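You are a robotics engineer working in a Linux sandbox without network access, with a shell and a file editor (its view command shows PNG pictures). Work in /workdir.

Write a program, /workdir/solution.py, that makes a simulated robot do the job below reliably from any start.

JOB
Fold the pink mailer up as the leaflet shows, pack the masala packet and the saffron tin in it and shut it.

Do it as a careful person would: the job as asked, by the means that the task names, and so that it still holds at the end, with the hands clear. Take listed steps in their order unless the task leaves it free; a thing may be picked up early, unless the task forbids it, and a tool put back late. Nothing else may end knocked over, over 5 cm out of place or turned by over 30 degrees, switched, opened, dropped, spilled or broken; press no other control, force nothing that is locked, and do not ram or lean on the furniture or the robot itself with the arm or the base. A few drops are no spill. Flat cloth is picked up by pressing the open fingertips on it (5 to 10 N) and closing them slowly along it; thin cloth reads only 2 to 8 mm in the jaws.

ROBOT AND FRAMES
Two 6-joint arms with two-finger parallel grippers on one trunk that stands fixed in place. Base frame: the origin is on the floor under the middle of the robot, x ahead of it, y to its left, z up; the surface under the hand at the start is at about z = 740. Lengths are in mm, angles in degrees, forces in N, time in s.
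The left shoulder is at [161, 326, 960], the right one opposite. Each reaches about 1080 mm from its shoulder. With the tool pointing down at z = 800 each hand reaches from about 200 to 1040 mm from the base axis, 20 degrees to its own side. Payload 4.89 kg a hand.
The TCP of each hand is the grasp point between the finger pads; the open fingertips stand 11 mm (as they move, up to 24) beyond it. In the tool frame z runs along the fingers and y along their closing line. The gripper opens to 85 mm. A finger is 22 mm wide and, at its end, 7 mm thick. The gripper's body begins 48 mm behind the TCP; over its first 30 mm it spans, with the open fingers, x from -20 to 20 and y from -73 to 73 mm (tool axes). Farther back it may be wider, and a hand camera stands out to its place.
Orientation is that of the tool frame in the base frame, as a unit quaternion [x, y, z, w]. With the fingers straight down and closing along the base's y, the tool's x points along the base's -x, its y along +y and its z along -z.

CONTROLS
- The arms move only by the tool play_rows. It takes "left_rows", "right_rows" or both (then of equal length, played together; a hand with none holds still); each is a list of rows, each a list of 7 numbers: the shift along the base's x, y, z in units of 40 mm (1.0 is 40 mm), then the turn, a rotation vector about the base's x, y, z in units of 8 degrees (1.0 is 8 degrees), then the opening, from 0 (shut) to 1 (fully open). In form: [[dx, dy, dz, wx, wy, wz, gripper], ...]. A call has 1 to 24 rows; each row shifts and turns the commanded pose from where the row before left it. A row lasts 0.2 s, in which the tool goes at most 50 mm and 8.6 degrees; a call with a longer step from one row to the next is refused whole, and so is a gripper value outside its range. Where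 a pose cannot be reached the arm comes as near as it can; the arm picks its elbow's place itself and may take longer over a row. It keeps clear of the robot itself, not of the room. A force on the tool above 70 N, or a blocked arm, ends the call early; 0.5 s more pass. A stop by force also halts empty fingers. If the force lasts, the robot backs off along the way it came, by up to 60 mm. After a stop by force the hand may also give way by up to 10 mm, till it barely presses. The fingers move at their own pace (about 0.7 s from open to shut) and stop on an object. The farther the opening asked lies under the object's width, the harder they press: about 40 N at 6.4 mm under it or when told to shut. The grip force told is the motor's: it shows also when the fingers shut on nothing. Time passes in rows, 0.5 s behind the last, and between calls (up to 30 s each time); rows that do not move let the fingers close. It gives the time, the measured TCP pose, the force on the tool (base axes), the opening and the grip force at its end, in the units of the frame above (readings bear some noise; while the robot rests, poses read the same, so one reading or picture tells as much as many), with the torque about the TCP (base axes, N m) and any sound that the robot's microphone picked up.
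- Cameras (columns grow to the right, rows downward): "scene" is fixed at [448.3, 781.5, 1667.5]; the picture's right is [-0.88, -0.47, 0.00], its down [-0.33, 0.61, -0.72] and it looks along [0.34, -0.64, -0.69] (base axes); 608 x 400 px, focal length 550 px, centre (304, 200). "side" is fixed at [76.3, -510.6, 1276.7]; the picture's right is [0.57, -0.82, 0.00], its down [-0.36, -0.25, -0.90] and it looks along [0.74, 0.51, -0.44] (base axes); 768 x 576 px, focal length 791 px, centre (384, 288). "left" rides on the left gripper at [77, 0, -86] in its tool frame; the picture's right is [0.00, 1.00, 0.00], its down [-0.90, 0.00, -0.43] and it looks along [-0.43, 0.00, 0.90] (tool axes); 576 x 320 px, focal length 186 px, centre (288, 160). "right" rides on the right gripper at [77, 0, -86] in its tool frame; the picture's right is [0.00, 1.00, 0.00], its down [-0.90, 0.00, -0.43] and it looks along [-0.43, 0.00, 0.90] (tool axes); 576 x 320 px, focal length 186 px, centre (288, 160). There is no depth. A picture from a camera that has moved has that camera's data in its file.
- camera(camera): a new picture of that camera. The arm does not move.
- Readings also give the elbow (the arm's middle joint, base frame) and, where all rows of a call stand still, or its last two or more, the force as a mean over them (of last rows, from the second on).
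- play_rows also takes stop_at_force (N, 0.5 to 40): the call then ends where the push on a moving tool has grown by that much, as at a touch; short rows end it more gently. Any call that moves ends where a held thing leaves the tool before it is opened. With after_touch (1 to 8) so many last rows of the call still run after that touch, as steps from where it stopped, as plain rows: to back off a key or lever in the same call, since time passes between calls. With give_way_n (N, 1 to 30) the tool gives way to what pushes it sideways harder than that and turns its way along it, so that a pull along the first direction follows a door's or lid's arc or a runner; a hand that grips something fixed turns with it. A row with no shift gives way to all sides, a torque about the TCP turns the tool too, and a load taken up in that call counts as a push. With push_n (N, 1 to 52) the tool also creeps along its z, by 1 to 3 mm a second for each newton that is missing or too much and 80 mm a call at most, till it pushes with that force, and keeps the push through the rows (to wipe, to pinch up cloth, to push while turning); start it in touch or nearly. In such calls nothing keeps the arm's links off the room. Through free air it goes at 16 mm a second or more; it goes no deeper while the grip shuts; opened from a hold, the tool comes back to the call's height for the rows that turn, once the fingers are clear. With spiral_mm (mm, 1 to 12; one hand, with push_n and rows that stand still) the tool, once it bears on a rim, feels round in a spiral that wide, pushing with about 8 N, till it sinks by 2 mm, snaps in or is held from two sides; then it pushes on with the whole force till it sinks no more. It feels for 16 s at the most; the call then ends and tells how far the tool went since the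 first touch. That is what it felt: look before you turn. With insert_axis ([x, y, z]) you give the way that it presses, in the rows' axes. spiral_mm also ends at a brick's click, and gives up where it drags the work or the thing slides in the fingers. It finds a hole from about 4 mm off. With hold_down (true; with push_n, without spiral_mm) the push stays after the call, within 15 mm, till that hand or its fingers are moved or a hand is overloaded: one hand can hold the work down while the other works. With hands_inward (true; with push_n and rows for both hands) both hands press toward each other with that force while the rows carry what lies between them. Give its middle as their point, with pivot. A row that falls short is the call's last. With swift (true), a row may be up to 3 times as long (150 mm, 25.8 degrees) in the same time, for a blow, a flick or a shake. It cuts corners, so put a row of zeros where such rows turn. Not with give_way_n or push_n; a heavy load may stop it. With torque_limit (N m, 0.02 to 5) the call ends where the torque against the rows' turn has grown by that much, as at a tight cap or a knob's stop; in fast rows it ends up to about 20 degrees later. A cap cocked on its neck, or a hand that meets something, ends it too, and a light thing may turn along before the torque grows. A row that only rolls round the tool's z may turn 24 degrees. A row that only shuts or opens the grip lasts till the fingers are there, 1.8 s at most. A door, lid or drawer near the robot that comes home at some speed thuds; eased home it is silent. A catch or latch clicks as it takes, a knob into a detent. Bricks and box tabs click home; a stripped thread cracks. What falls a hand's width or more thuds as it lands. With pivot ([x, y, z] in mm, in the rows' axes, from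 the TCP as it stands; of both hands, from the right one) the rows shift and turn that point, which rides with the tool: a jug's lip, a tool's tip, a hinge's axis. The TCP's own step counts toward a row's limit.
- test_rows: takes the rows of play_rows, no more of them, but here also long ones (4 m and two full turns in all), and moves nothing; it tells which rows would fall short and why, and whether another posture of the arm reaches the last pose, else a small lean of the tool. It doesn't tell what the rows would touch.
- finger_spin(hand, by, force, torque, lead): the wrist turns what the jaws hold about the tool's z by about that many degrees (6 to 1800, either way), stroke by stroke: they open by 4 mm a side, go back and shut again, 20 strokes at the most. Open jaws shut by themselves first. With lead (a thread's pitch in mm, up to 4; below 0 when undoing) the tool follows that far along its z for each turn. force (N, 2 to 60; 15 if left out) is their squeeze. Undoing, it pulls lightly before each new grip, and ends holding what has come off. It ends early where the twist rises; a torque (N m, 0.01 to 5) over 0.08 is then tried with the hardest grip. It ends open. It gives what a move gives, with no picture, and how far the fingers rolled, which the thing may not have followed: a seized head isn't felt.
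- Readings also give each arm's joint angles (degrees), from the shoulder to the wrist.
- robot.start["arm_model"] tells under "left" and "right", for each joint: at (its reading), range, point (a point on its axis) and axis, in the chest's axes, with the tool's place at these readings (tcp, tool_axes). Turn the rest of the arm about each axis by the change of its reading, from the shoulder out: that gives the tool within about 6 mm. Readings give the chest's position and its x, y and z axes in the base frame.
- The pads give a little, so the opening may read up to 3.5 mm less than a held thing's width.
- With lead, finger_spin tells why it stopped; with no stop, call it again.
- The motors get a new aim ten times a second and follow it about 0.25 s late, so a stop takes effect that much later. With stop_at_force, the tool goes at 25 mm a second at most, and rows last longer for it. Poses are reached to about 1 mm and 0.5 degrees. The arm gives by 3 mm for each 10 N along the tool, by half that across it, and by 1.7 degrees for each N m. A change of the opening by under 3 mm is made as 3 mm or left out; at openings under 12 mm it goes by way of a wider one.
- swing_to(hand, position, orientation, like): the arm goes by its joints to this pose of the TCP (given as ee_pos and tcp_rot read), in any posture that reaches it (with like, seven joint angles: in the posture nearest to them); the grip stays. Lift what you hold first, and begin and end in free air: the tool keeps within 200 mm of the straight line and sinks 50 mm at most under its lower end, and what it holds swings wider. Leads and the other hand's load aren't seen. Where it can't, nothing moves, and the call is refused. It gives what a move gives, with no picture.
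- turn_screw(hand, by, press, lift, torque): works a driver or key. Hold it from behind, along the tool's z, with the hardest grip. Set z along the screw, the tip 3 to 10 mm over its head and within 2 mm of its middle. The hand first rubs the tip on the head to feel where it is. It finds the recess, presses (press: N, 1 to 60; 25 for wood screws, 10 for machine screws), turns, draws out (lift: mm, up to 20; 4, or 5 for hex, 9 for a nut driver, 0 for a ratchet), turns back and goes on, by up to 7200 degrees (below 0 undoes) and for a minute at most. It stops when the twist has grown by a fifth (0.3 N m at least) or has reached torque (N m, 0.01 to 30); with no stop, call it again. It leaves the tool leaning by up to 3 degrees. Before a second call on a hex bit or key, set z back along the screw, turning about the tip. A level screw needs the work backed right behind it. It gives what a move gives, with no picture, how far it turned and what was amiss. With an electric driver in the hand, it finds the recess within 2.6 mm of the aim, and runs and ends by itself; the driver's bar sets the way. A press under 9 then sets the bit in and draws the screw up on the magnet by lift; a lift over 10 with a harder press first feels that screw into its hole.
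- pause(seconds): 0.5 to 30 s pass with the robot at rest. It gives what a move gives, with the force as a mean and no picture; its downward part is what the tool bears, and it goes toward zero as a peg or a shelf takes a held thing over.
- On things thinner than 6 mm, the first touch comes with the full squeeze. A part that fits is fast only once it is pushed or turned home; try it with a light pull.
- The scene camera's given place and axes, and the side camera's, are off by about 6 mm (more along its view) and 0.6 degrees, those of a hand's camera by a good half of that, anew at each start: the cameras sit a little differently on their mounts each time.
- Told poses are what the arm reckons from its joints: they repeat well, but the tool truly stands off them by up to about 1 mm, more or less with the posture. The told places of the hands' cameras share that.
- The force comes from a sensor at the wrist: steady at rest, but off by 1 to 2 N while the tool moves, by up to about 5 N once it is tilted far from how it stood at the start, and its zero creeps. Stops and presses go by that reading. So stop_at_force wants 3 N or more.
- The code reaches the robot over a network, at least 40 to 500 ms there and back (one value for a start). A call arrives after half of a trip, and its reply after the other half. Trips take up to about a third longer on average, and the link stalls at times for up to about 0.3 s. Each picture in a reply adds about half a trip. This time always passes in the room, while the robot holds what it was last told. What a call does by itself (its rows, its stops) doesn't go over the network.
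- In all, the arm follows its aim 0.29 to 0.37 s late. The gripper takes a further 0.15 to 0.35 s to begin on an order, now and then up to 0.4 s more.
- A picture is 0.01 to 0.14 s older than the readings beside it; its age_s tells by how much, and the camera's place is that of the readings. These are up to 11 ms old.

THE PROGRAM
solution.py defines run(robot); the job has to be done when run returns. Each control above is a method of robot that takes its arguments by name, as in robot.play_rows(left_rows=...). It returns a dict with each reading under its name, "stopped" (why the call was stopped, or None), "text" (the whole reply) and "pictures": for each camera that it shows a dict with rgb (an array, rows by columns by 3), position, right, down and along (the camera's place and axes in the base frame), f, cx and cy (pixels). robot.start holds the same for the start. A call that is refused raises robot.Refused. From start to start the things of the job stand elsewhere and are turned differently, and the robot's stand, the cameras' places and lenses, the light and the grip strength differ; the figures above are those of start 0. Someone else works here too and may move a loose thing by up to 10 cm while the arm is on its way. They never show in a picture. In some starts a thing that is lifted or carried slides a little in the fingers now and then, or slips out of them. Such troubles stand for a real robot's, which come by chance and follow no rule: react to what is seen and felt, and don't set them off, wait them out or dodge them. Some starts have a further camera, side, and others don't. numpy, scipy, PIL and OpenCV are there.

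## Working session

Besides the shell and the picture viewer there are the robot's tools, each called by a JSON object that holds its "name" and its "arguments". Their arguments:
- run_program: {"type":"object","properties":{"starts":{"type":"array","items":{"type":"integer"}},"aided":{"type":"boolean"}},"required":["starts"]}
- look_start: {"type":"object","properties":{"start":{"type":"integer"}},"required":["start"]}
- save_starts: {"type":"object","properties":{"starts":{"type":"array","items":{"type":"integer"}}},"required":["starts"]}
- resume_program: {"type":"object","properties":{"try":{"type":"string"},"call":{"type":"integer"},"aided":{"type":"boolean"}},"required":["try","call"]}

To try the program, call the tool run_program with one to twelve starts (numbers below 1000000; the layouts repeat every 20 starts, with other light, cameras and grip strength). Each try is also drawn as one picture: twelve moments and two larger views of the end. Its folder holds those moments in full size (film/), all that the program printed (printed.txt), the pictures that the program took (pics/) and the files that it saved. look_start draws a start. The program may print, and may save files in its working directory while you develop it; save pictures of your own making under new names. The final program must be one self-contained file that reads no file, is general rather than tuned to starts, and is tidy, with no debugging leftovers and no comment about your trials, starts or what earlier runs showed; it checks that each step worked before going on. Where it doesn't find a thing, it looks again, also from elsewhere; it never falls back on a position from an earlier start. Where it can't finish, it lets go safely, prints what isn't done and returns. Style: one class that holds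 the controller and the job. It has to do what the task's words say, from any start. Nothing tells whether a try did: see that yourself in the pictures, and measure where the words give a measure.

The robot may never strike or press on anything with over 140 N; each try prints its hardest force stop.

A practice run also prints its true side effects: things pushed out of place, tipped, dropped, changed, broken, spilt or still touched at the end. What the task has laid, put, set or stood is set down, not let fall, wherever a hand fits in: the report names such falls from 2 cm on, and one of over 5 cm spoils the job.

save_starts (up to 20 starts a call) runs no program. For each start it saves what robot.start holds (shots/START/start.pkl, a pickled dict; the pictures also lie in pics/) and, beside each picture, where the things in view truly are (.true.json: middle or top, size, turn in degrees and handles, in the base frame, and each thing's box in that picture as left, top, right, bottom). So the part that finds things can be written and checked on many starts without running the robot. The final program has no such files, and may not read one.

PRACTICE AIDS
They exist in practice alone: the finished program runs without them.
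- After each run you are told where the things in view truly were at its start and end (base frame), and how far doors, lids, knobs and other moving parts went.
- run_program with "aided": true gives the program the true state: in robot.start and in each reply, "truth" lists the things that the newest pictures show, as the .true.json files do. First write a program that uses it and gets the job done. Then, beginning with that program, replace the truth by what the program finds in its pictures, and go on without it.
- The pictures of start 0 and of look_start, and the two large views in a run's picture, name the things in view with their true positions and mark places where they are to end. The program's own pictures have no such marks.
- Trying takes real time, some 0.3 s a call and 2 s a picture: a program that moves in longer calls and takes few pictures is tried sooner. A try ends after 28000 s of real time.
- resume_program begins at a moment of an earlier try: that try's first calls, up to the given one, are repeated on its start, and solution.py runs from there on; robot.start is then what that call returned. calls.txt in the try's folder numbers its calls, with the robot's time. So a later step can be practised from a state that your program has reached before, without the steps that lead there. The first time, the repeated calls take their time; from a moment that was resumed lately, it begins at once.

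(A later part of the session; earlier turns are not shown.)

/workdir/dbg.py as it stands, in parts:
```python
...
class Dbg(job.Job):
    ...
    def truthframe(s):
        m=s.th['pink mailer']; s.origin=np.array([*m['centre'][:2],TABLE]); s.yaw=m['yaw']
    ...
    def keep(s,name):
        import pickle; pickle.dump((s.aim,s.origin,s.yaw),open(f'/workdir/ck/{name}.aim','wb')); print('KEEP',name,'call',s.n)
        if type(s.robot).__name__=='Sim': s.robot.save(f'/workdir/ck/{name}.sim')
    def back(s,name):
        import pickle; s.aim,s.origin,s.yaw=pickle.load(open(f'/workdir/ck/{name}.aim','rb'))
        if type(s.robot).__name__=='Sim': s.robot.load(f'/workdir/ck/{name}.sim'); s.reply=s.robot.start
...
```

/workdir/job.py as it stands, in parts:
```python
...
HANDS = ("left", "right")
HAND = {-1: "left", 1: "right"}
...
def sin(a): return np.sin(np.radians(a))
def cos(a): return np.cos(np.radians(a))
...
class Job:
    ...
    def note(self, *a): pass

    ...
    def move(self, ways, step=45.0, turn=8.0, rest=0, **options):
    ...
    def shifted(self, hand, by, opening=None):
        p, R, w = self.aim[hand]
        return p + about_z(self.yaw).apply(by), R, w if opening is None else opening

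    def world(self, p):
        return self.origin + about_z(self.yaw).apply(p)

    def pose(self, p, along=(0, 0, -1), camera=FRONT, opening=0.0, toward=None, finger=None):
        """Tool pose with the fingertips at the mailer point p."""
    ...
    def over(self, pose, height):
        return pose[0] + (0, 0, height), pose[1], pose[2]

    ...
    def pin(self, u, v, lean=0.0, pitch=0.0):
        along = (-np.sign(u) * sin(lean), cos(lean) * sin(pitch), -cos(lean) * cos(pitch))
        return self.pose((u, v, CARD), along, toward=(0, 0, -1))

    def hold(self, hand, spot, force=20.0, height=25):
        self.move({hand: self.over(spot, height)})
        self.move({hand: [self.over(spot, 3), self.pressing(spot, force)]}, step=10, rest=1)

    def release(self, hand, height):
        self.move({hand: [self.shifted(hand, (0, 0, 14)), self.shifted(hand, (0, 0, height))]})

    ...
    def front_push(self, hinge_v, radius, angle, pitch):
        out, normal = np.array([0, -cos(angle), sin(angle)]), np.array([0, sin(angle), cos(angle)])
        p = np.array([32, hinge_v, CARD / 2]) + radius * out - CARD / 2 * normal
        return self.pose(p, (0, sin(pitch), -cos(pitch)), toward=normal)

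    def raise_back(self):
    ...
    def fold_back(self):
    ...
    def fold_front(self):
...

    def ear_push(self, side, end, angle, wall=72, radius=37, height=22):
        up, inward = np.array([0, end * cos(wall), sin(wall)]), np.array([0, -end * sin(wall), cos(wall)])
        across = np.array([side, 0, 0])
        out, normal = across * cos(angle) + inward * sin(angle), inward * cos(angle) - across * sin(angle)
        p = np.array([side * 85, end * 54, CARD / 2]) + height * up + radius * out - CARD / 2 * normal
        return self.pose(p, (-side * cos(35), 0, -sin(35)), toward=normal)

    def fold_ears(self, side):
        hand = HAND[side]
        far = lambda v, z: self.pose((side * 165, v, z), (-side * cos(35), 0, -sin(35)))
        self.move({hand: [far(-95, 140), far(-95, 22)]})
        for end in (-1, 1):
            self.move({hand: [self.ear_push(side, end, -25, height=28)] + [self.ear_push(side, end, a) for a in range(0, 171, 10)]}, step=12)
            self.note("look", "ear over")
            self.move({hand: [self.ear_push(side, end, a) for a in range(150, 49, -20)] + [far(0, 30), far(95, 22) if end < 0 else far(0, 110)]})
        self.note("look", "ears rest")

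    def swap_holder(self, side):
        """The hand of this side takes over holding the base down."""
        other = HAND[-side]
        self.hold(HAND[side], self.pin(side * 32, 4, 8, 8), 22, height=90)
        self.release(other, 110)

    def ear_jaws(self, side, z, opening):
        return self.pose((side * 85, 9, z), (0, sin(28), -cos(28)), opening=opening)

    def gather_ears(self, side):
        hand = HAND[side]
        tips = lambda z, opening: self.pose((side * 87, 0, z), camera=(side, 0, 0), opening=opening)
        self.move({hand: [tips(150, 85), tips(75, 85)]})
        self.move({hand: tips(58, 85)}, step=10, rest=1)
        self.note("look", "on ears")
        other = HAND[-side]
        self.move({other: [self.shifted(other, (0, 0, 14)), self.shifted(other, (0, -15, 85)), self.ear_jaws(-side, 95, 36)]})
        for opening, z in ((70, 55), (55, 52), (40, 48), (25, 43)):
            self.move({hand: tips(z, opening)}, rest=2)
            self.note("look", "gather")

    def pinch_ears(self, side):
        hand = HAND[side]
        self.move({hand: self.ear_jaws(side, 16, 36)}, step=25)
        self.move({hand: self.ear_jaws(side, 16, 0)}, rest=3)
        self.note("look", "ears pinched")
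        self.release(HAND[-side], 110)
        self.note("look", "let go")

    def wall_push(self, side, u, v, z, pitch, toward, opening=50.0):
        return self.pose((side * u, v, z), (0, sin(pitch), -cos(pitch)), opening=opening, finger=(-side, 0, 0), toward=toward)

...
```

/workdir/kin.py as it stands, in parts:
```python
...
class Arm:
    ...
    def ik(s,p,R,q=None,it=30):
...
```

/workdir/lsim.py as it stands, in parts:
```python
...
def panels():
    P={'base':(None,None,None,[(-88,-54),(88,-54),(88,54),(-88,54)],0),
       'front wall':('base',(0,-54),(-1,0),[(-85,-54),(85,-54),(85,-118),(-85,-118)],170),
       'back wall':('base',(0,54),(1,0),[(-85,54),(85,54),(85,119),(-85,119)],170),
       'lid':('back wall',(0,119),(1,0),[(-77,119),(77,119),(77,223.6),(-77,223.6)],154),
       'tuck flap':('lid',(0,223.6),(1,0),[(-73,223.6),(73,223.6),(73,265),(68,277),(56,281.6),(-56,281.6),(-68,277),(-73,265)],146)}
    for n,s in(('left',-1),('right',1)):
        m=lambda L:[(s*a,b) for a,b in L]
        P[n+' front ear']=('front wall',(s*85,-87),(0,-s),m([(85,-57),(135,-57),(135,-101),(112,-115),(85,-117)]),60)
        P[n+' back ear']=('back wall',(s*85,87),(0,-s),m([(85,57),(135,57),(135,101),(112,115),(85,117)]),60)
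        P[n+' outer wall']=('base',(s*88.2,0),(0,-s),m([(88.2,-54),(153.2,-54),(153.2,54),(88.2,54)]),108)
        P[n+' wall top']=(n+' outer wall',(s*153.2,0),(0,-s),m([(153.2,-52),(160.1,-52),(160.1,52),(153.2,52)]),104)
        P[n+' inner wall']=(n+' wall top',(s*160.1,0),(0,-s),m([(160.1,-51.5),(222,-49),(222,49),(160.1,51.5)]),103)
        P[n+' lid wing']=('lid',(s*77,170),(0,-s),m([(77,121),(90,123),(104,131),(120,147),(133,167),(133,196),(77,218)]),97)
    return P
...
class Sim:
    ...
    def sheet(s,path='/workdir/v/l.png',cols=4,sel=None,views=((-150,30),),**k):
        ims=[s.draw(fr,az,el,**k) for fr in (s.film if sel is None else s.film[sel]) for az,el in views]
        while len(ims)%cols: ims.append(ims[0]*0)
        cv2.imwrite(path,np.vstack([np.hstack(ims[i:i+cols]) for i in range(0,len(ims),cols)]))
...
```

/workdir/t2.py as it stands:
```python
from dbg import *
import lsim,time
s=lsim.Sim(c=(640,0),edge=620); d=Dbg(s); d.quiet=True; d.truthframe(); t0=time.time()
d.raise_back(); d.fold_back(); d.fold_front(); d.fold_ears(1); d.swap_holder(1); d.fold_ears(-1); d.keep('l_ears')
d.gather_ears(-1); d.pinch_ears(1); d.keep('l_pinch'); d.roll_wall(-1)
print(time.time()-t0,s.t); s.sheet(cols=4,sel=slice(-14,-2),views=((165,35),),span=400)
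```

```bash
cd /workdir && python3 - <<'EOF'
s=open('job.py').read()
s=s.replace("wall=72, radius=37, height=22):","wall=68, radius=39):")
s=s.replace("+ height * up + radius * out","+ np.interp(angle, (0, 90), (26, 14)) * up + radius * out")
s=s.replace("[self.ear_push(side, end, -25, height=28)] + [self.ear_push(side, end, a) for a in range(0, 171, 10)]","[self.ear_push(side, end, a) for a in (-25, *range(0, 161, 10))]")
s=s.replace("for a in range(150, 49, -20)] + [far(0, 30)","for a in range(140, 39, -20)] + [far(0, 30)")
s=s.replace("((70, 55), (55, 52), (40, 48), (25, 43))","((65, 55), (45, 51), (28, 46), (13, 41))")
s=s.replace("self.pose((side * 87, 0, z), camera=","self.pose((side * 90, 0, z), camera=")
open('job.py','w').write(s)
EOF
python3 t2.py | cut -c1-240 | tail -26
```

```text
 #18 [back rest] d(-0.5,-0.4,1.6) 0.7deg tilt 0 BW=63 L=2  L(-25,3,13.1) F(-0.4,-0.2,19.7) w0.0 R(190,164,171.5) F(-0.0,0.0,-0.0) w0.0 R:Nfol>TF
 #25 [front over] d(-0.7,1.2,1.6) 2.0deg tilt 0 FW=134 BW=63 L=2 LFE=-3 RFE=-3  L(-36,23,7.1) F(-1.0,1.4,23.5) w0.0 R(31,-28,31.2) F(-1.2,-6.8,3.2) w0.1 
 #27 [front rest] d(-0.8,1.3,1.6) 2.2deg tilt 0 FW=69 BW=63 L=2  L(-36,23,7.1) F(-1.3,1.2,23.4) w0.0 R(32,-138,106.2) F(-0.0,0.0,-0.0) w0.0 
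 #30 [ear over] d(-1.5,1.3,1.6) 2.5deg tilt 0 FW=60 BW=63 L=2 RFE=162  L(-37,23,7.1) F(-2.2,0.3,23.3) w0.0 R(46,-34,25.1) F(0.2,1.0,1.2) w0.0 R:Pfol>RFE
 #33 [ear over] d(-1.9,1.2,1.6) 2.7deg tilt 0 FW=60 BW=55 L=2 RFE=86 RBE=149  L(-37,23,7.1) F(-2.1,-0.1,23.3) w0.0 R(46,34,25.1) F(0.5,-0.8,1.2) w0.0 R:Pfol>RBE
 #35 [ears rest] d(-1.9,1.5,1.6) 2.9deg tilt 0 FW=60 BW=52 RFE=86 RBE=78  L(-37,23,7.1) F(-2.1,0.1,23.3) w0.0 R(165,-0,110.0) F(-0.0,0.0,-0.0) w0.0 R:Pfol>RBE
 #41 [ear over] d(-5.4,2.7,1.6) 2.9deg tilt 0 FW=61 BW=52 LFE=159 RFE=86 RBE=78  L(-46,-34,25.0) F(-0.5,0.9,0.9) w0.0 R(27,14,5.3) F(4.1,-0.7,21.6) w0.0 R:Pcoup>left:Ncoup L:Nfol>LFE
 #44 [ear over] d(-5.6,2.1,1.5) 3.2deg tilt 0 FW=61 BW=56 LFE=84 LBE=161 RFE=86 RBE=78  L(-46,34,25.2) F(-0.1,-0.6,1.3) w0.0 R(26,14,5.3) F(2.6,-1.1,21.6) w0.0 L:Ncoup>LLW L:Nfol>LBE R:box>lid
 #46 [ears rest] d(-5.6,2.3,1.6) 3.1deg tilt 0 FW=61 BW=56 LFE=84 LBE=85 RFE=86 RBE=78  L(-165,-0,110.0) F(0.0,0.0,-0.0) w0.0 R(26,14,5.3) F(2.3,-0.8,21.7) w0.0 
KEEP l_ears call 46
 #49 [on ears] d(-5.6,2.5,1.6) 2.9deg tilt 0 FW=61 BW=56 LFE=84 LBE=85 RFE=86 RBE=78  L(-90,-0,67.6) F(-0.6,-1.2,16.5) w85.6 R(26,15,5.4) F(1.9,-0.4,21.8) w0.0 
 #52 [gather] d(-5.6,2.5,1.6) 2.9deg tilt 0 FW=70 BW=65 LFE=85 LBE=84 RFE=86 RBE=78  L(-90,-0,66.1) F(-0.7,-1.1,19.4) w65.5 R(85,9,95.0) F(-0.0,0.0,-0.0) w36.0 
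 #54 [gather] d(-5.6,2.6,1.6) 2.9deg tilt 0 FW=78 BW=75 LFE=85 LBE=83 RFE=86 RBE=78  L(-90,-1,63.0) F(-0.9,-3.5,21.3) w45.0 R(85,9,95.0) F(0.0,-0.0,0.0) w36.0 
 #56 [gather] d(-5.5,2.6,1.6) 2.9deg tilt 0 FW=86 BW=84 LFE=86 LBE=82 RFE=86 RBE=78  L(-91,-2,58.8) F(-1.1,-4.2,22.7) w27.4 R(85,9,95.0) F(0.0,-0.0,0.0) w36.0 L:Pcoup>LLW
 #58 [gather] d(-5.5,2.8,1.6) 3.0deg tilt 0 FW=90 BW=91 L=-11 LFE=86 LBE=82 LLW=-3 RFE=86 RBE=78  L(-90,-1,54.1) F(-0.2,-3.4,23.1) w12.3 R(85,9,95.0) F(0.0,-0.0,0.0) w36.0 L:Pcoup>LLW L:Pcoup>lid
 #61 [ears pinched] d(-5.3,3.1,1.6) 3.2deg tilt 0 FW=88 BW=91 L=-10 LFE=85 LBE=82 LLW=-3 RFE=85 RBE=84  L(-90,-1,54.3) F(-0.1,-2.7,23.5) w12.3 R(84,9,16.0) F(-2.9,-0.3,0.2) w3.6 L:Pcoup>LLW L:Pcoup>lid
 #63 [let go] d(-0.5,7.5,1.7) 0.1deg tilt 0 FW=86 BW=89 LFE=83 LBE=82 RFE=90 RBE=90  L(-90,0,151.0) F(-0.0,0.0,-0.0) w13.0 R(85,9,17.2) F(-0.7,0.2,2.4) w2.9 L:Pcoup>LLW L:Pcoup>lid
KEEP l_pinch call 63
 #66 [side up] d(0.2,8.4,1.8) -0.3deg tilt 0 FW=86 BW=89 LFE=90 LBE=90 LOW=89 LWT=3 LIW=2 RFE=90 RBE=90  L(-122,-39,102.0) F(-0.9,-0.9,-0.3) w49.9 R(85,9,17.1) F(0.5,0.7,2.4) w2.9 L:Nfol>LIW
 #69 [inner 90] d(13.6,29.5,2.0) -15.7deg tilt 0 FW=88 BW=90 LFE=90 LBE=90 LOW=90 LWT=79 LIW=7 RFE=99 RBE=106  L(-71,-2,75.7) F(-1.8,-3.4,1.9) w49.9 R(86,11,16.4) F(1.1,3.5,1.3) w5.1 L:Nfol>LIW R:Pcoup>FW R:Plink>RFE
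 #71 [inner 130] d(11.4,28.6,1.9) -13.9deg tilt 0 FW=86 BW=90 LFE=90 LBE=90 LOW=89 LWT=98 LIW=36 RFE=98 RBE=104  L(-75,9,44.6) F(2.2,1.3,9.8) w50.4 R(85,11,16.4) F(-1.2,3.5,1.4) w4.7 L:Nfol>FW R:Plink>RFE
 #73 [inner 150] d(8.0,26.8,2.0) -12.0deg tilt 1 FW=85 BW=89 LFE=90 LBE=90 LOW=89 LWT=97 LIW=49 RFE=97 RBE=101  L(-75,9,40.5) F(5.9,1.0,9.6) w34.7 R(83,10,17.0) F(-4.5,3.1,2.5) w4.4 L:Nfol>FW R:Plink>RFE
 #75 [inner 170] d(6.6,24.6,1.9) -10.3deg tilt 0 FW=84 BW=89 LFE=90 LBE=90 LOW=90 LWT=94 LIW=81 RFE=96 RBE=100  L(-83,9,39.0) F(4.5,-0.4,6.6) w17.3 R(84,10,17.3) F(-4.3,2.1,2.9) w4.1 L:Nfol>FW
76 t=110.8 L(-83,6,38.3) F(3.0,-6.7,5.0) w12.3 R(84,11,17.4) F(-2.3,4.7,3.4) w3.7 | click
 #77 [pinched] d(5.9,23.2,1.6) -8.3deg tilt 0 FW=84 BW=88 LFE=90 LBE=90 LOW=90 LWT=90 LIW=90 RFE=95 RBE=98  L(-83,6,38.3) F(3.0,-6.7,5.0) w12.3 R(84,11,17.4) F(-2.3,4.7,3.4) w3.7 L:Nfol>FW
21.43389916419983 110.80000000000081
```

```bash
cd /workdir && python3 - <<'EOF'
s=open('job.py').read()
a=s.index("    def swap_holder"); b=s.index("    def ear_jaws")
s=s[:a]+'''    def swap_holder(self, side):
        """The hand of this side takes over holding the base down."""
        spot = self.pin(side * 28, 4, 8, 8)
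        self.release(HAND[-side], 110)
        self.move({HAND[-side]: self.ear_ready(-side, -95, 140), HAND[side]: self.over(spot, 110)})
        self.hold(HAND[side], spot, 22)

'''+s[b:]
s=s.replace('''        far = lambda v, z: self.pose((side * 165, v, z), (-side * cos(35), 0, -sin(35)))
''','''        far = lambda v, z: self.ear_ready(side, v, z)
''')
s=s.replace('''    def fold_ears(''','''    def ear_ready(self, side, v, z):
        return self.pose((side * 165, v, z), (-side * cos(35), 0, -sin(35)))

    def fold_ears(''')
s=s.replace("self.pose((side * 85, 9, z), (0, sin(28), -cos(28)), opening=opening)","self.pose((side * 85, 9, z), (0, sin(25), -cos(25)), opening=opening)")
s=s.replace('''        self.move({hand: self.ear_jaws(side, 16, 36)}, step=25)
        self.move({hand: self.ear_jaws(side, 16, 0)}, rest=3)
''','''        self.move({hand: self.ear_jaws(side, 20, 40)}, step=25)
        self.move({hand: self.ear_jaws(side, 20, 0)}, rest=3)
''').replace("self.ear_jaws(-side, 95, 36)","self.ear_jaws(-side, 95, 40)")
s=s.replace('''        self.note("look", "let go")''','''        self.move({hand: self.shifted(hand, (0, 0, -5))})
        self.note("look", "let go")''')
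s=s[:s.index("    def wall_push")]+'''    def wall_push(self, side, u, v, z, inward, pitch, opening=50.0):
        along = np.array([-side * sin(inward), cos(inward) * sin(pitch), -cos(inward) * cos(pitch)])
        return self.pose((side * u, v, z), along, camera=(0, -cos(pitch), -sin(pitch)), opening=opening, finger=(-side, 0, 0))

    def roll_wall(self, side):
        hand = HAND[side]
        self.move({hand: [self.wall_push(side, 200, v, z, 0, 72) for v, z in ((-85, 110), (-85, -24), (-34, -24))]})
        way = [self.wall_push(side, 88 + 112 * cos(a) + 7 * sin(a), np.interp(a, (40, 80), (-34, -12)), 112 * sin(a) - 12 * cos(a),
                              np.interp(a, (20, 50), (0, 32)), np.interp(a, (30, 90), (72, 45))) for a in range(0, 91, 10)]
        self.move({hand: way}, step=20)
        self.note("look", "side up")
        way = [self.wall_push(side, 88 - 46 * sin(b) + 6 * cos(b), np.interp(b, (0, 90), (-12, 0)), 72 + 40 * cos(b),
                              np.interp(b, (20, 90), (32, 8)), np.interp(b, (0, 90), (45, 20))) for b in range(15, 91, 15)]
        self.move({hand: way}, step=10)
        self.note("look", "inner 90")
        self.move({hand: [self.wall_push(side, u, 2, z, lean, 18) for u, z, lean in ((41, 59, 5), (43, 47, 2), (47, 37, 0))]}, step=10)
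        self.note("look", "inner 130")
        pinch = lambda u, opening: self.pose((side * u, 4, 30), (0, sin(18), -cos(18)), opening=opening)
        self.move({hand: pinch(78, 34)}, rest=3)
        self.note("look", "inner 150")
        self.move({hand: pinch(84.8, 16)}, rest=3)
        self.note("look", "inner 170")
        self.move({hand: pinch(84.8, 0)}, rest=3)
        self.note("look", "pinched")
'''
open('job.py','w').write(s)
EOF
python3 t2.py | cut -c1-240 | tail -18
cat > solution.py <<'EOF'
import sys; sys.path.insert(0,'/workdir')
from dbg import *
def run(robot):
    d=Dbg(robot); d.truthframe(); d.edge=620; d.cams=('scene',)
    d.quiet=True
    d.raise_back(); d.fold_back(); d.fold_front(); d.keep('walls'); d.fold_ears(1); d.swap_holder(1); d.fold_ears(-1); d.keep('ears')
    d.gather_ears(-1); d.pinch_ears(1); d.keep('pinch'); d.roll_wall(-1); d.keep('roll1')
EOF
```

```text
KEEP l_ears call 47
 #50 [on ears] d(-1.0,1.4,1.6) 2.4deg tilt 0 FW=61 BW=55 L=2 LFE=82 LBE=84 RFE=86 RBE=78  L(-90,-0,67.7) F(-0.9,-1.2,16.6) w85.6 R(21,15,5.4) F(1.0,-0.3,21.9) w0.0 
 #53 [gather] d(-1.0,1.5,1.6) 2.5deg tilt 0 FW=69 BW=64 L=2 LFE=82 LBE=83 RFE=86 RBE=78  L(-90,-0,66.1) F(-1.0,-1.3,19.3) w65.5 R(85,9,95.0) F(-0.0,0.0,-0.0) w40.0 
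 #55 [gather] d(-0.9,1.5,1.6) 2.5deg tilt 0 FW=78 BW=75 L=2 LFE=83 LBE=82 RFE=86 RBE=78  L(-90,-2,63.0) F(-1.1,-4.1,21.3) w45.0 R(85,9,95.0) F(-0.0,0.0,0.0) w40.0 
 #57 [gather] d(-0.9,1.6,1.6) 2.5deg tilt 0 FW=86 BW=84 LFE=83 LBE=81 RFE=86 RBE=78  L(-91,-2,58.8) F(-1.3,-5.0,22.7) w27.3 R(85,9,95.0) F(-0.0,0.0,0.0) w40.0 L:Pcoup>LLW
 #59 [gather] d(-0.8,1.9,1.6) 2.6deg tilt 0 FW=90 BW=91 L=-11 LFE=83 LBE=81 LLW=-2 RFE=86 RBE=78  L(-90,-1,54.0) F(-0.4,-4.0,23.1) w12.2 R(85,9,95.0) F(-0.0,0.0,0.0) w40.0 L:Pcoup>LLW L:Pcoup>lid
 #62 [ears pinched] d(-0.7,2.3,1.7) 2.7deg tilt 0 FW=88 BW=91 L=-10 LFE=82 LBE=81 LLW=-3 RFE=89 RBE=88  L(-90,-1,54.2) F(-0.6,-3.1,23.4) w12.1 R(85,9,20.0) F(0.6,-0.2,0.3) w3.3 L:Pcoup>LLW
 #65 [let go] d(-0.2,5.7,1.6) 0.0deg tilt 0 FW=87 BW=89 LFE=82 LBE=81 RFE=90 RBE=90  L(-90,0,151.0) F(-0.0,0.0,-0.0) w13.0 R(85,9,20.6) F(-0.1,1.2,10.8) w2.9 L:Pcoup>LLW L:Pcoup>lid
KEEP l_pinch call 65
66 t=99.1 L(-229,-34,-24.0) F(-0.0,-0.0,0.0) w50.0 R(85,9,19.8) F(-0.1,0.8,9.1) w2.9 | !!left UNREACH e=20 q=[ 12.  77. 128. 273. 102.   4.]
 #68 [side up] d(-0.5,6.0,1.8) -0.2deg tilt 0 FW=88 BW=90 LFE=89 LBE=90 LOW=87 LWT=4 LIW=4 RFE=90 RBE=90  L(-120,-1,101.3) F(-0.9,-0.4,-0.0) w50.0 R(85,9,19.0) F(-0.9,0.7,7.8) w2.9 L:Nfol>LIW
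 #70 [inner 90] d(0.1,6.2,1.6) -0.3deg tilt 0 FW=88 BW=90 LFE=90 LBE=90 LOW=90 LWT=83 LIW=7 RFE=90 RBE=90  L(-71,1,69.5) F(-0.3,-1.0,2.2) w50.1 R(85,9,18.8) F(0.1,0.6,7.3) w2.9 L:Nfol>LIW
 #72 [inner 130] d(0.0,6.0,1.6) -0.2deg tilt 0 FW=88 BW=90 LFE=90 LBE=90 LOW=90 LWT=99 LIW=37 RFE=90 RBE=90  L(-75,2,38.3) F(0.7,-0.2,2.3) w50.1 R(85,9,18.7) F(0.1,0.6,7.1) w2.9 
 #74 [inner 150] d(-0.1,5.9,1.6) -0.2deg tilt 0 FW=88 BW=90 LFE=90 LBE=90 LOW=90 LWT=99 LIW=54 RFE=90 RBE=90  L(-77,4,31.0) F(1.4,-0.5,1.8) w34.2 R(85,9,18.6) F(-0.0,0.5,6.9) w2.9 
 #76 [inner 170] d(-0.5,5.8,1.7) -0.1deg tilt 0 FW=88 BW=90 LFE=90 LBE=90 LOW=89 LWT=98 LIW=75 RFE=90 RBE=90  L(-84,4,29.6) F(2.5,-0.4,-0.8) w16.2 R(85,9,18.5) F(-0.8,0.3,6.8) w2.9 
77 t=109.5 L(-85,4,29.4) F(0.1,-0.6,-0.7) w9.3 R(85,9,18.4) F(0.5,0.3,6.6) w2.9 | click
 #78 [pinched] d(0.2,5.8,1.6) -0.1deg tilt 0 FW=88 BW=90 LFE=90 LBE=90 LOW=90 LWT=90 LIW=90 RFE=90 RBE=90  L(-85,4,29.4) F(0.1,-0.6,-0.7) w9.3 R(85,9,18.4) F(0.5,0.3,6.6) w2.9 
22.028940200805664 109.50000000000078
```

```bash
cd /workdir && cat > ik1.py <<'EOF'
from dbg import *
import lsim
s=lsim.Sim(); d=Dbg(s)
for h in HANDS: print(h,s.arm[h].rng.round().tolist())
for edge in (560,620,690):
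    d.origin=np.array([edge+20,0,740.]); d.yaw=-90
    for side in(-1,1):
        a=s.arm[HAND[side]]; o=[]
        for pitch in(55,60,65,72):
            p,R,w=d.wall_push(side,200,-85,-24,0,pitch); q,e=a.ik(p,R.as_matrix(),it=80); o.append(f'{pitch}:{q.round().astype(int).tolist()} e{e:.0f}')
        print(edge,side,*o)
    a=s.arm['right']; p,R,w=d.front_push(54,158,-10,55); q,e=a.ik(p-[35,0,0],R.as_matrix(),it=80); print(' FW',q.round(),round(e))
    a=s.arm['left']; p,R,w=d.pin(-25,-1,0,66); q,e=a.ik(p,R.as_matrix(),it=80); print(' hold',q.round(),round(e))
EOF
python3 ik1.py
```

```text
left [[-170.0, 170.0], [-95.0, 112.0], [2.0, 164.0], [-66.0, 273.0], [-170.0, 170.0], [-175.0, 175.0]]
right [[-170.0, 170.0], [-95.0, 112.0], [2.0, 164.0], [-66.0, 273.0], [-170.0, 170.0], [-175.0, 175.0]]
560 -1 55:[14, 67, 142, 263, 101, 8] e0 60:[14, 71, 140, 271, 102, 7] e0 65:[15, 76, 138, 273, 104, 6] e28 72:[16, 82, 134, 273, 105, 5] e82
560 1 55:[14, 67, 142, 263, 101, 8] e0 60:[14, 71, 140, 271, 102, 7] e0 65:[15, 76, 138, 273, 104, 6] e28 72:[16, 82, 134, 273, 105, 5] e82
 FW [ 49.  59. 127. 229. 128.  33.] 0
 hold [ 39.  61. 112. 234. 125.  18.] 0
620 -1 55:[11, 62, 136, 253, 99, 6] e0 60:[12, 67, 134, 261, 100, 6] e0 65:[12, 71, 132, 268, 101, 5] e0 72:[12, 77, 128, 273, 102, 4] e20
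620 1 55:[11, 62, 136, 253, 99, 6] e0 60:[12, 67, 134, 261, 100, 6] e0 65:[12, 71, 132, 268, 101, 5] e0 72:[12, 77, 128, 273, 102, 4] e20
 FW [ 43.  59. 122. 228. 124.  28.] 0
 hold [ 34.  62. 106. 230. 121.  16.] 0
690 -1 55:[9, 60, 128, 242, 97, 5] e0 60:[9, 64, 126, 250, 98, 5] e0 65:[10, 68, 124, 257, 99, 4] e0 72:[10, 73, 121, 266, 99, 3] e0
690 1 55:[9, 60, 128, 242, 97, 5] e0 60:[9, 64, 126, 250, 98, 5] e0 65:[10, 68, 124, 257, 99, 4] e0 72:[10, 73, 121, 266, 99, 3] e0
 FW [ 37.  60. 115. 224. 120.  24.] 0
 hold [ 30.  64.  97. 224. 117.  13.] 0
```

```bash
cd /workdir && python3 - <<'EOF'
s=open('job.py').read()
s=s.replace("self.wall_push(side, 200, v, z, 0, 72) for v, z in ((-85, 110), (-85, -24), (-34, -24))","self.wall_push(side, 200, v, z, 0, 56) for v, z in ((-75, 110), (-75, -28), (-37, -28))")
s=s.replace("np.interp(a, (40, 80), (-34, -12))","np.interp(a, (40, 80), (-37, -12))").replace("np.interp(a, (30, 90), (72, 45))","np.interp(a, (30, 90), (56, 45))")
open('job.py','w').write(s)
EOF
```

```text
(no output)
```

{"name": "resume_program", "arguments": {"try": "011_start4", "call": 24, "aided": true}}

```text
start 4: the program ran to its end; ended at 182 s after 78 calls; force stops 0; side effects: gift mailer right front ear is still touched; gift mailer left front ear is still touched; gift mailer right back ear is still touched; picture: runs/013_start4/film.png
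truly, at the start (base frame, mm): pink mailer middle [734.0, -31.0, 741.0], turned -73.0 degrees; masala packet middle [805.0, 284.0, 749.0], turned 86.0 degrees; pink mailer inside top [738.0, -30.0, 743.0], turned -73.0 degrees; saffron tin middle [905.0, -335.0, 749.0], turned -39.0 degrees; pink mailer left inner wall middle [679.0, 153.0, 741.0], turned to 0.0 degrees (shut 90.0, open 0.0); pink mailer left wall top middle [689.0, 119.0, 741.0], turned to 0.0 degrees (shut 90.0, open 0.0); pink mailer left outer wall middle [699.0, 85.0, 741.0], turned to -0.0 degrees (shut 90.0, open 0.0); pink mailer left back ear middle [784.0, 97.0, 741.0], turned to 0.0 degrees (shut 90.0, open 0.0); pink mailer left front ear middle [621.0, 48.0, 741.0], turned to -0.0 degrees (shut 90.0, open 0.0); pink mailer left lid wing middle [869.0, 115.0, 741.0], turned to 0.0 degrees (shut 90.0, open 0.0); pink mailer right inner wall middle [789.0, -215.0, 741.0], turned to 0.0 degrees (shut 90.0, open 0.0); pink mailer right front ear middle [684.0, -160.0, 741.0], turned to -0.0 degrees (shut 90.0, open 0.0); pink mailer right wall top middle [779.0, -181.0, 741.0], turned to 0.0 degrees (shut 90.0, open 0.0); pink mailer back wall middle [817.0, -6.0, 741.0], turned to -0.0 degrees (shut 90.0, open 0.0); pink mailer right outer wall middle [769.0, -147.0, 741.0], turned to -0.0 degrees (shut 90.0, open 0.0); pink mailer front wall middle [651.0, -56.0, 741.0], turned to 0.0 degrees (shut 90.0, open 0.0)
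truly, at the end (base frame, mm): pink mailer middle [652.0, 0.0, 741.0], turned -91.0 degrees; masala packet middle [805.0, 284.0, 749.0], turned 86.0 degrees; pink mailer inside top [656.0, 0.0, 743.0], turned -91.0 degrees; saffron tin middle [905.0, -335.0, 749.0], turned -39.0 degrees; pink mailer right front ear middle [621.0, -85.0, 772.0], turned to 89.7 degrees (shut 90.0, open 0.0); pink mailer left front ear middle [624.0, 85.0, 772.0], turned to 89.9 degrees (shut 90.0, open 0.0); pink mailer right back ear middle [682.0, -86.0, 773.0], turned to 89.9 degrees (shut 90.0, open 0.0); pink mailer left back ear middle [685.0, 87.0, 773.0], turned to 81.6 degrees (shut 90.0, open 0.0); pink mailer right outer wall middle [650.0, -121.0, 742.0], turned to 0.8 degrees (shut 90.0, open 0.0); pink mailer left outer wall middle [655.0, 121.0, 744.0], turned to 4.3 degrees (shut 90.0, open 0.0); pink mailer right wall top middle [649.0, -157.0, 742.0], turned to -0.1 degrees (shut 90.0, open 0.0); pink mailer left wall top middle [655.0, 156.0, 749.0], turned to 34.3 degrees (shut 90.0, open 0.0); pink mailer front wall middle [599.0, 1.0, 774.0], turned to 91.2 degrees (shut 90.0, open 0.0); pink mailer left lid wing middle [714.0, 99.0, 859.0], turned to -1.4 degrees (shut 90.0, open 0.0); pink mailer left inner wall middle [656.0, 183.0, 771.0], turned to 0.3 degrees (shut 90.0, open 0.0); pink mailer right lid wing middle [710.0, -103.0, 859.0], turned to 0.0 degrees (shut 90.0, open 0.0)
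truly, parts that move: pink mailer left inner wall turns from 90 (shut) to 0 (open) degrees: 0 at the start, 0 to 0.3 on the way, 0.3 at the end; pink mailer left wall top turns from 90 (shut) to 0 (open) degrees: 0 at the start, -0.1 to 34.3 on the way, 34.3 at the end; pink mailer left outer wall turns from 90 (shut) to 0 (open) degrees: -0 at the start, -0 to 4.3 on the way, 4.3 at the end; pink mailer left back ear turns from 90 (shut) to 0 (open) degrees: 0 at the start, -0.6 to 154.5 on the way, 81.6 at the end; pink mailer left front ear turns from 90 (shut) to 0 (open) degrees: -0 at the start, -1.7 to 155.4 on the way, 89.9 at the end; pink mailer left lid wing turns from 90 (shut) to 0 (open) degrees: 0 at the start, -2.7 to 0.1 on the way, -1.4 at the end; pink mailer right inner wall turns from 90 (shut) to 0 (open) degrees: 0 at the start, 0 to 0.1 on the way, 0.1 at the end; pink mailer right front ear turns from 90 (shut) to 0 (open) degrees: -0 at the start, -1.7 to 164 on the way, 89.7 at the end
E=154 BW=57 RBE=79 FW=60 LFE=81 RFE=85  L(-46,35,24.9) F(-2.6,-1.4,3.1) w0.0 R(20,16,4.0) F(2.2,-5.1,25.3) w0.0 
 #47 [ears rest] d(2.0,3.0,1.0) 2.0deg tilt 0 BW=57 RBE=79 FW=60 RFE=85 LBE=83 LFE=81  L(-165,1,109.8) F(-2.3,-0.9,1.9) w0.0 R(20,16,4.0) F(2.3,-4.8,25.5) w0.0 
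KEEP ears call 47
 #50 [on ears] d(2.0,4.0,1.0) 2.0deg tilt 0 LBE=82 LFE=81 BW=65 RBE=79 FW=70 RFE=85  L(-90,2,62.4) F(0.4,-0.5,7.3) w87.1 R(20,16,4.0) F(1.6,-3.9,24.7) w0.0 
 #53 [gather] d(2.0,4.0,1.0) 2.0deg tilt 0 LBE=81 LFE=81 RFE=85 RBE=79 BW=76 FW=80  L(-90,2,57.5) F(-0.2,-0.4,5.0) w66.8 R(85,9,94.4) F(-0.1,-0.7,-0.1) w40.0 
 #55 [gather] d(2.0,4.0,1.0) 2.0deg tilt 0 LBE=81 LFE=82 RFE=85 RBE=79 BW=85 FW=89  L(-89,2,53.5) F(-0.7,-0.1,5.9) w47.3 R(85,9,94.5) F(-0.3,-1.0,-0.6) w40.0 
 #57 [gather] d(2.0,4.0,1.0) 2.0deg tilt 0 LBE=81 LFE=82 LLW=-2 RFE=85 RBE=79 L=-5 BW=87 FW=92  L(-90,2,49.0) F(-0.4,-0.3,7.8) w30.4 R(85,9,94.5) F(-0.4,-1.2,-0.4) w40.0 
 #59 [gather] d(2.0,4.0,1.0) 2.0deg tilt 0 LBE=81 LFE=82 LLW=-3 RFE=85 RBE=79 L=-6 BW=88 FW=92  L(-90,2,45.8) F(-1.9,-0.3,10.5) w13.3 R(85,9,94.6) F(-0.8,-1.2,-0.4) w40.0 
 #62 [ears pinched] d(1.0,3.0,2.0) 2.0deg tilt 0 RFE=91 RBE=90 LBE=81 LFE=82 LLW=-3 FW=92 BW=88  L(-90,2,45.7) F(-1.0,-1.0,10.4) w13.3 R(85,9,19.5) F(2.7,-1.6,0.7) w3.1 
 #65 [let go] d(0.0,6.0,1.0) 0.0deg tilt 0 RFE=90 RBE=90 FW=92 BW=88 LFE=81  L(-90,1,151.5) F(0.3,-0.0,-0.4) w12.0 R(84,10,18.9) F(1.2,-2.7,10.7) w3.1 
KEEP pinch call 65
 #68 [side up] d(-1.0,10.0,2.0) -2.0deg tilt 0 RFE=90 RBE=90 LFE=81 FW=91 BW=88 LBE=82 LWT=34  L(-120,0,101.3) F(-0.8,-2.6,1.0) w49.9 R(84,11,19.5) F(-1.3,0.5,9.5) w3.1 
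 #70 [inner 90] d(-1.0,10.0,2.0) -1.0deg tilt 0 RFE=90 RBE=90 LFE=81 LBE=82 FW=91 LOW=4 BW=88  L(-71,3,68.8) F(0.5,-1.1,0.3) w49.9 R(84,11,19.5) F(-0.7,-0.1,10.3) w3.1 
 #72 [inner 130] d(-1.0,9.0,2.0) -1.0deg tilt 0 RFE=90 LFE=81 RBE=90 LBE=82 LOW=4 FW=91 LWT=34 BW=88  L(-76,4,37.8) F(0.9,-0.9,0.2) w49.9 R(84,11,19.5) F(-1.0,-0.1,10.6) w3.1 
 #74 [inner 150] d(-1.0,9.0,2.0) -1.0deg tilt 0 RFE=90 LFE=81 RBE=90 LBE=82 LOW=4 FW=91 LWT=34 BW=88  L(-78,5,30.3) F(0.3,-1.4,0.1) w34.1 R(84,11,19.5) F(-0.7,-0.3,10.6) w3.1 
 #76 [inner 170] d(-1.0,9.0,2.0) -1.0deg tilt 0 RFE=90 LFE=84 RBE=90 LBE=82 LOW=4 LWT=34 FW=91  L(-85,6,30.5) F(0.7,-1.4,-0.5) w16.1 R(84,11,19.5) F(-0.5,-0.2,10.5) w3.1 
 #78 [pinched] d(-1.0,9.0,1.0) -1.0deg tilt 0 RFE=90 LFE=90 RBE=90 LBE=82 LOW=4 LWT=34 FW=91  L(-86,5,30.5) F(-3.5,-3.2,1.7) w3.1 R(84,11,19.4) F(-0.1,-0.3,10.2) w3.1 
KEEP roll1 call 78
```

```bash
cd /workdir && grep KEEP runs/013_start4/printed.txt && python3 - <<'EOF'
s=open('job.py').read()
a=s.index("    def roll_wall"); b=s.index('''        self.note("look", "side up")''')
s=s[:a]+'''    def raise_flap(self, side):
        hand = HAND[side]
        at = lambda a, v=-37: self.wall_push(side, 88 + 112 * cos(a) + 7 * sin(a), v, 112 * sin(a) - 12 * cos(a), 0, 56, 0.0)
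        self.move({hand: [self.wall_push(side, 200, -75, 100, 0, 56, 0.0), at(-8, -75), at(-8)]})
        self.move({hand: [at(a) for a in range(0, 101, 10)]}, step=20)
        self.note("look", "flap up")
        self.move({hand: [at(80), at(60), at(40), at(40, -80), self.over(at(40, -80), 110)]})
        self.note("look", "flap rest")

    def roll_wall(self, side):
        hand = HAND[side]
        way = [self.wall_push(side, 88 + 112 * cos(a) + 7 * sin(a), -12, 112 * sin(a) - 6 * cos(a), 32, 45) for a in range(30, 91, 10)]
        self.move({hand: [self.wall_push(side, 225, -25, z, 32, 45) for z in (150, 52)] + way[:1]})
        self.move({hand: way}, step=20)
'''+s[b:]
s=s.replace("self.ear_jaws(side, 20, 40)","self.ear_jaws(side, 22, 32)").replace("self.ear_jaws(side, 20, 0)","self.ear_jaws(side, 22, 0)").replace("self.ear_jaws(-side, 95, 40)","self.ear_jaws(-side, 105, 32)")
s=s.replace("self.ear_ready(-side, -95, 140), HAND[side]","self.ear_ready(-side, -95, 140), HAND[side]")
s=s.replace("((65, 55), (45, 51), (28, 46), (13, 41))","((65, 52), (45, 46), (24, 41))").replace("self.move({hand: tips(58, 85)}, step=10, rest=1)","self.move({hand: tips(56, 85)}, step=10, rest=1)")
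open('job.py','w').write(s)
EOF
cat > t2.py <<'EOF'
from dbg import *
import lsim,time
s=lsim.Sim(c=(640,0),edge=620); d=Dbg(s); d.quiet=True; d.truthframe(); t0=time.time()
d.raise_back(); d.fold_back(); d.fold_front(); d.fold_ears(1); d.raise_flap(1); d.swap_holder(1); d.fold_ears(-1); d.raise_flap(-1); d.keep('l_ears')
d.gather_ears(-1); d.pinch_ears(1); d.keep('l_pinch'); d.roll_wall(-1); d.move({'right':d.ear_jaws(1,26,24)},rest=2); d.release('right',130); d.roll_wall(1); d.keep('l_rolled')
print(time.time()-t0,s.t); s.sheet(cols=4,sel=slice(-14,-2),views=((165,35),),span=400)
EOF
python3 t2.py | cut -c1-250 | tail -30
cat > solution.py <<'EOF'
import sys; sys.path.insert(0,'/workdir')
from dbg import *
def run(robot):
    d=Dbg(robot); d.back('walls'); d.edge=620; d.cams=('scene',); d.n=51
    d.quiet=True
    d.fold_ears(1); d.raise_flap(1); d.swap_holder(1); d.fold_ears(-1); d.raise_flap(-1); d.keep('ears')
    d.gather_ears(-1); d.pinch_ears(1); d.keep('pinch'); d.roll_wall(-1); d.keep('roll1')
    d.move({'right':d.ear_jaws(1,26,24)},rest=2); d.release('right',130); d.roll_wall(1); d.keep('roll2')
EOF
```

```text
KEEP walls call 27
KEEP ears call 47
KEEP pinch call 65
KEEP roll1 call 78
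 #40 [flap rest] d(-1.2,4.3,1.6) 5.1deg tilt 0 FW=60 BW=52 RFE=86 RBE=78 ROW=48  L(-36,24,7.1) F(-0.8,2.4,23.4) w0.0 R(182,-80,172.8) F(-0.0,0.0,-0.0) w0.0 R:Pfol>RIW
 #47 [ear over] d(-0.3,4.5,1.6) 4.3deg tilt 0 FW=59 BW=52 LFE=156 RFE=86 RBE=78 ROW=48  L(-46,-34,25.1) F(-0.7,0.9,1.0) w0.0 R(22,15,5.3) F(1.7,0.1,21.7) w0.0 L:Nfol>LFE
 #50 [ear over] d(0.1,4.4,1.6) 3.9deg tilt 0 FW=60 BW=57 L=2 LFE=82 LBE=157 RFE=86 RBE=78 ROW=47  L(-46,34,25.2) F(-0.2,-0.7,1.3) w0.0 R(22,15,5.3) F(1.8,-0.5,21.6) w0.0 L:Nfol>LBE
 #52 [ears rest] d(0.2,4.7,1.5) 3.6deg tilt 0 FW=60 BW=57 L=2 LFE=82 LBE=83 RFE=86 RBE=78 ROW=47  L(-165,-0,110.0) F(0.0,0.0,-0.0) w0.0 R(22,15,5.3) F(1.9,-0.3,21.7) w0.0 
 #55 [flap up] d(0.0,6.1,1.5) 2.2deg tilt 0 FW=60 BW=57 L=2 LFE=101 LBE=101 LOW=96 LWT=6 LIW=5 RFE=86 RBE=78 ROW=47  L(-80,-38,113.1) F(-1.1,-2.1,1.2) w0.0 R(21,15,5.3) F(0.9,1.3,21.7) w0.0 L:Pfol>LIW L:Nfol>LIW
 #57 [flap rest] d(0.1,6.0,1.6) 2.2deg tilt 0 FW=60 BW=57 L=2 LFE=82 LBE=83 LOW=48 RFE=86 RBE=78 ROW=47  L(-182,-80,172.8) F(-0.0,0.0,-0.0) w0.0 R(21,15,5.3) F(1.1,0.9,21.7) w0.0 L:Nfol>LIW
KEEP l_ears call 57
 #60 [on ears] d(0.3,6.0,1.5) 2.0deg tilt 0 FW=59 BW=57 L=2 LFE=81 LBE=82 LOW=48 RFE=86 RBE=78 ROW=47  L(-91,-1,67.5) F(-1.3,-2.4,19.8) w85.7 R(21,15,5.3) F(1.2,0.5,21.8) w0.0 
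 #63 [gather] d(-0.1,7.3,1.5) 2.8deg tilt 0 FW=68 BW=65 L=2 LFE=81 LBE=83 LOW=48 RFE=86 RBE=78 ROW=47  L(-91,-0,66.0) F(-1.5,-0.2,24.6) w65.7 R(85,9,105.0) F(-0.0,0.0,-0.0) w32.0 
 #65 [gather] d(-0.6,9.0,1.5) 4.0deg tilt 0 FW=79 BW=74 L=2 LFE=81 LBE=83 LOW=48 RFE=86 RBE=78 ROW=47  L(-91,1,62.9) F(-2.0,2.8,30.0) w44.9 R(85,9,105.0) F(-0.0,-0.0,-0.0) w32.0 
 #67 [gather] d(3.1,-7.8,6.1) -6.8deg tilt 3 FW=91 BW=84 LFE=88 LBE=77 LOW=34 RFE=88 RBE=81 ROW=45  L(-90,3,56.9) F(-0.1,7.4,28.2) w23.0 R(85,9,105.0) F(-0.0,-0.0,-0.0) w32.0 L:Pcoup>LLW
 #70 [ears pinched] d(1.6,-7.7,3.7) -5.8deg tilt 2 FW=91 BW=84 LFE=87 LBE=77 LOW=34 RFE=87 RBE=87 ROW=35  L(-91,1,57.0) F(-1.4,3.0,28.5) w23.1 R(89,11,20.9) F(9.1,4.7,-1.2) w3.7 L:Pcoup>LLW R:Plink>RFE
 #73 [let go] d(-4.5,-11.2,1.8) -4.9deg tilt 0 FW=70 BW=83 LFE=82 LBE=79 LOW=36 RFE=85 RBE=85 ROW=36  L(-90,0,151.0) F(0.0,0.0,-0.0) w24.0 R(85,9,17.2) F(-0.0,0.0,0.6) w2.9 L:Pcoup>LLW R:Plink>RFE
KEEP l_pinch call 73
 #76 [side up] d(-2.7,-13.5,1.7) -3.2deg tilt 1 FW=69 BW=83 LFE=89 LBE=90 LOW=89 LWT=3 LIW=3 RFE=85 RBE=87 ROW=36  L(-120,-1,101.4) F(-0.8,-0.2,0.2) w50.0 R(85,9,17.1) F(0.7,0.3,0.4) w2.9 L:Nfol>LIW
 #78 [inner 90] d(-3.4,-12.4,1.6) -4.0deg tilt 0 FW=69 BW=84 LFE=101 LBE=93 LOW=90 LWT=65 LIW=27 RFE=85 RBE=86 ROW=36  L(-71,1,69.9) F(-0.8,-0.4,3.0) w50.0 R(85,9,16.7) F(0.7,0.3,-0.3) w2.9 L:Nfol>LIW
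 #80 [inner 130] d(-4.6,-12.4,1.7) -4.2deg tilt 0 FW=69 BW=83 LFE=89 LBE=89 LOW=88 LWT=51 LIW=85 RFE=85 RBE=86 ROW=36  L(-75,2,38.4) F(1.2,-0.2,2.4) w50.1 R(84,9,16.9) F(-1.4,-0.3,0.0) w2.9 
 #82 [inner 150] d(-3.9,-11.8,1.6) -4.4deg tilt 0 FW=69 BW=84 LFE=90 LBE=90 LOW=89 LWT=46 LIW=103 RFE=85 RBE=86 ROW=36  L(-78,3,32.8) F(-0.7,-0.7,5.0) w34.6 R(85,9,16.7) F(0.4,0.5,-0.3) w2.8 
 #84 [inner 170] d(-3.7,-11.7,1.6) -4.2deg tilt 0 FW=69 BW=84 LFE=90 LBE=90 LOW=90 LWT=46 LIW=120 RFE=85 RBE=86 ROW=36  L(-85,3,32.5) F(-0.8,-1.2,4.3) w18.4 R(85,10,16.6) F(0.4,1.2,-0.3) w2.8 
85 t=122.0 L(-85,3,30.5) F(-2.3,-3.1,1.1) w8.7 R(86,10,16.8) F(2.1,3.1,0.1) w2.8 | click
 #86 [pinched] d(-0.1,-14.6,5.9) -0.9deg tilt 4 FW=70 BW=87 LFE=90 LBE=90 LOW=89 LWT=84 LIW=95 RFE=85 RBE=89 ROW=36  L(-85,3,30.5) F(-2.3,-3.1,1.1) w8.7 R(86,10,16.8) F(2.1,3.1,0.1) w2.8 R:Nlink>RFE
 #91 [side up] d(0.2,-1.9,4.9) 0.0deg tilt 8 FW=73 BW=86 L=2 LFE=90 LBE=90 LOW=89 LWT=85 LIW=95 RFE=89 RBE=89 ROW=88 RWT=3 RIW=3  L(-85,4,30.2) F(-0.9,-0.3,0.9) w9.2 R(120,-1,101.4) F(0.8,-0.0,0.4) w50.0 R:Nlink>RFE R:Pfol>RIW
 #93 [inner 90] d(0.3,0.3,5.6) 0.0deg tilt 10 FW=75 BW=86 L=2 LFE=90 LBE=90 LOW=89 LWT=86 LIW=94 RFE=100 RBE=90 ROW=90 RWT=70 RIW=26  L(-85,4,30.3) F(-1.2,-0.5,1.0) w9.1 R(71,1,70.0) F(0.6,-0.3,3.1) w50.1 R:Pfol>RIW
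 #95 [inner 130] d(1.2,0.5,5.9) 0.0deg tilt 10 FW=77 BW=86 L=2 LFE=90 LBE=90 LOW=89 LWT=87 LIW=94 RFE=89 RBE=89 ROW=88 RWT=63 RIW=78  L(-84,4,30.1) F(1.4,-0.5,0.7) w9.3 R(75,2,37.8) F(-1.7,-0.0,1.3) w50.2 
 #97 [inner 150] d(1.3,1.1,6.2) 0.1deg tilt 10 FW=78 BW=86 L=2 LFE=90 LBE=90 LOW=89 LWT=87 LIW=93 RFE=89 RBE=90 ROW=88 RWT=62 RIW=92  L(-84,4,29.9) F(2.1,-0.2,0.3) w9.4 R(77,4,30.4) F(-2.2,-0.0,0.7) w34.2 
 #99 [inner 170] d(1.5,1.3,5.9) 0.1deg tilt 10 FW=78 BW=86 L=2 LFE=90 LBE=90 LOW=89 LWT=87 LIW=93 RFE=90 RBE=90 ROW=89 RWT=63 RIW=109  L(-84,4,29.8) F(1.9,-0.3,0.1) w9.2 R(84,4,29.9) F(-1.8,0.2,-0.2) w16.4 
100 t=134.7 L(-85,4,29.5) F(-1.9,-0.1,-0.5) w9.3 R(85,4,29.8) F(1.9,0.0,0.2) w9.3 | click
 #101 [pinched] d(-0.1,1.4,5.9) 0.0deg tilt 11 FW=79 BW=85 L=2 LFE=90 LBE=90 LOW=89 LWT=88 LIW=92 RFE=90 RBE=90 ROW=89 RWT=88 RIW=92  L(-85,4,29.5) F(-1.9,-0.1,-0.5) w9.3 R(85,4,29.8) F(1.9,0.0,0.2) w9.3 
KEEP l_rolled call 101
20.391945600509644 134.70000000000073
```

```bash
cd /workdir && python3 - <<'EOF'
s=open('job.py').read()
s=s.replace('''        self.move({hand: self.shifted(hand, (0, 0, -5))})
''','''        self.move({hand: [self.shifted(hand, (0, 50, 0)), self.shifted(hand, (0, 50, -5))]}, step=15)
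        self.origin = self.world((0, 50, 0))
''')
open('job.py','w').write(s)
s=open('lsim.py').read()
s=s.replace("(135,-57),(135,-101),(112,-115),(85,-117)","(133,-57),(133,-96),(100,-112),(85,-115)").replace("(135,57),(135,101),(112,115),(85,117)","(133,57),(133,96),(100,112),(85,115)")
open('lsim.py','w').write(s)
EOF
```

```text
(no output)
```

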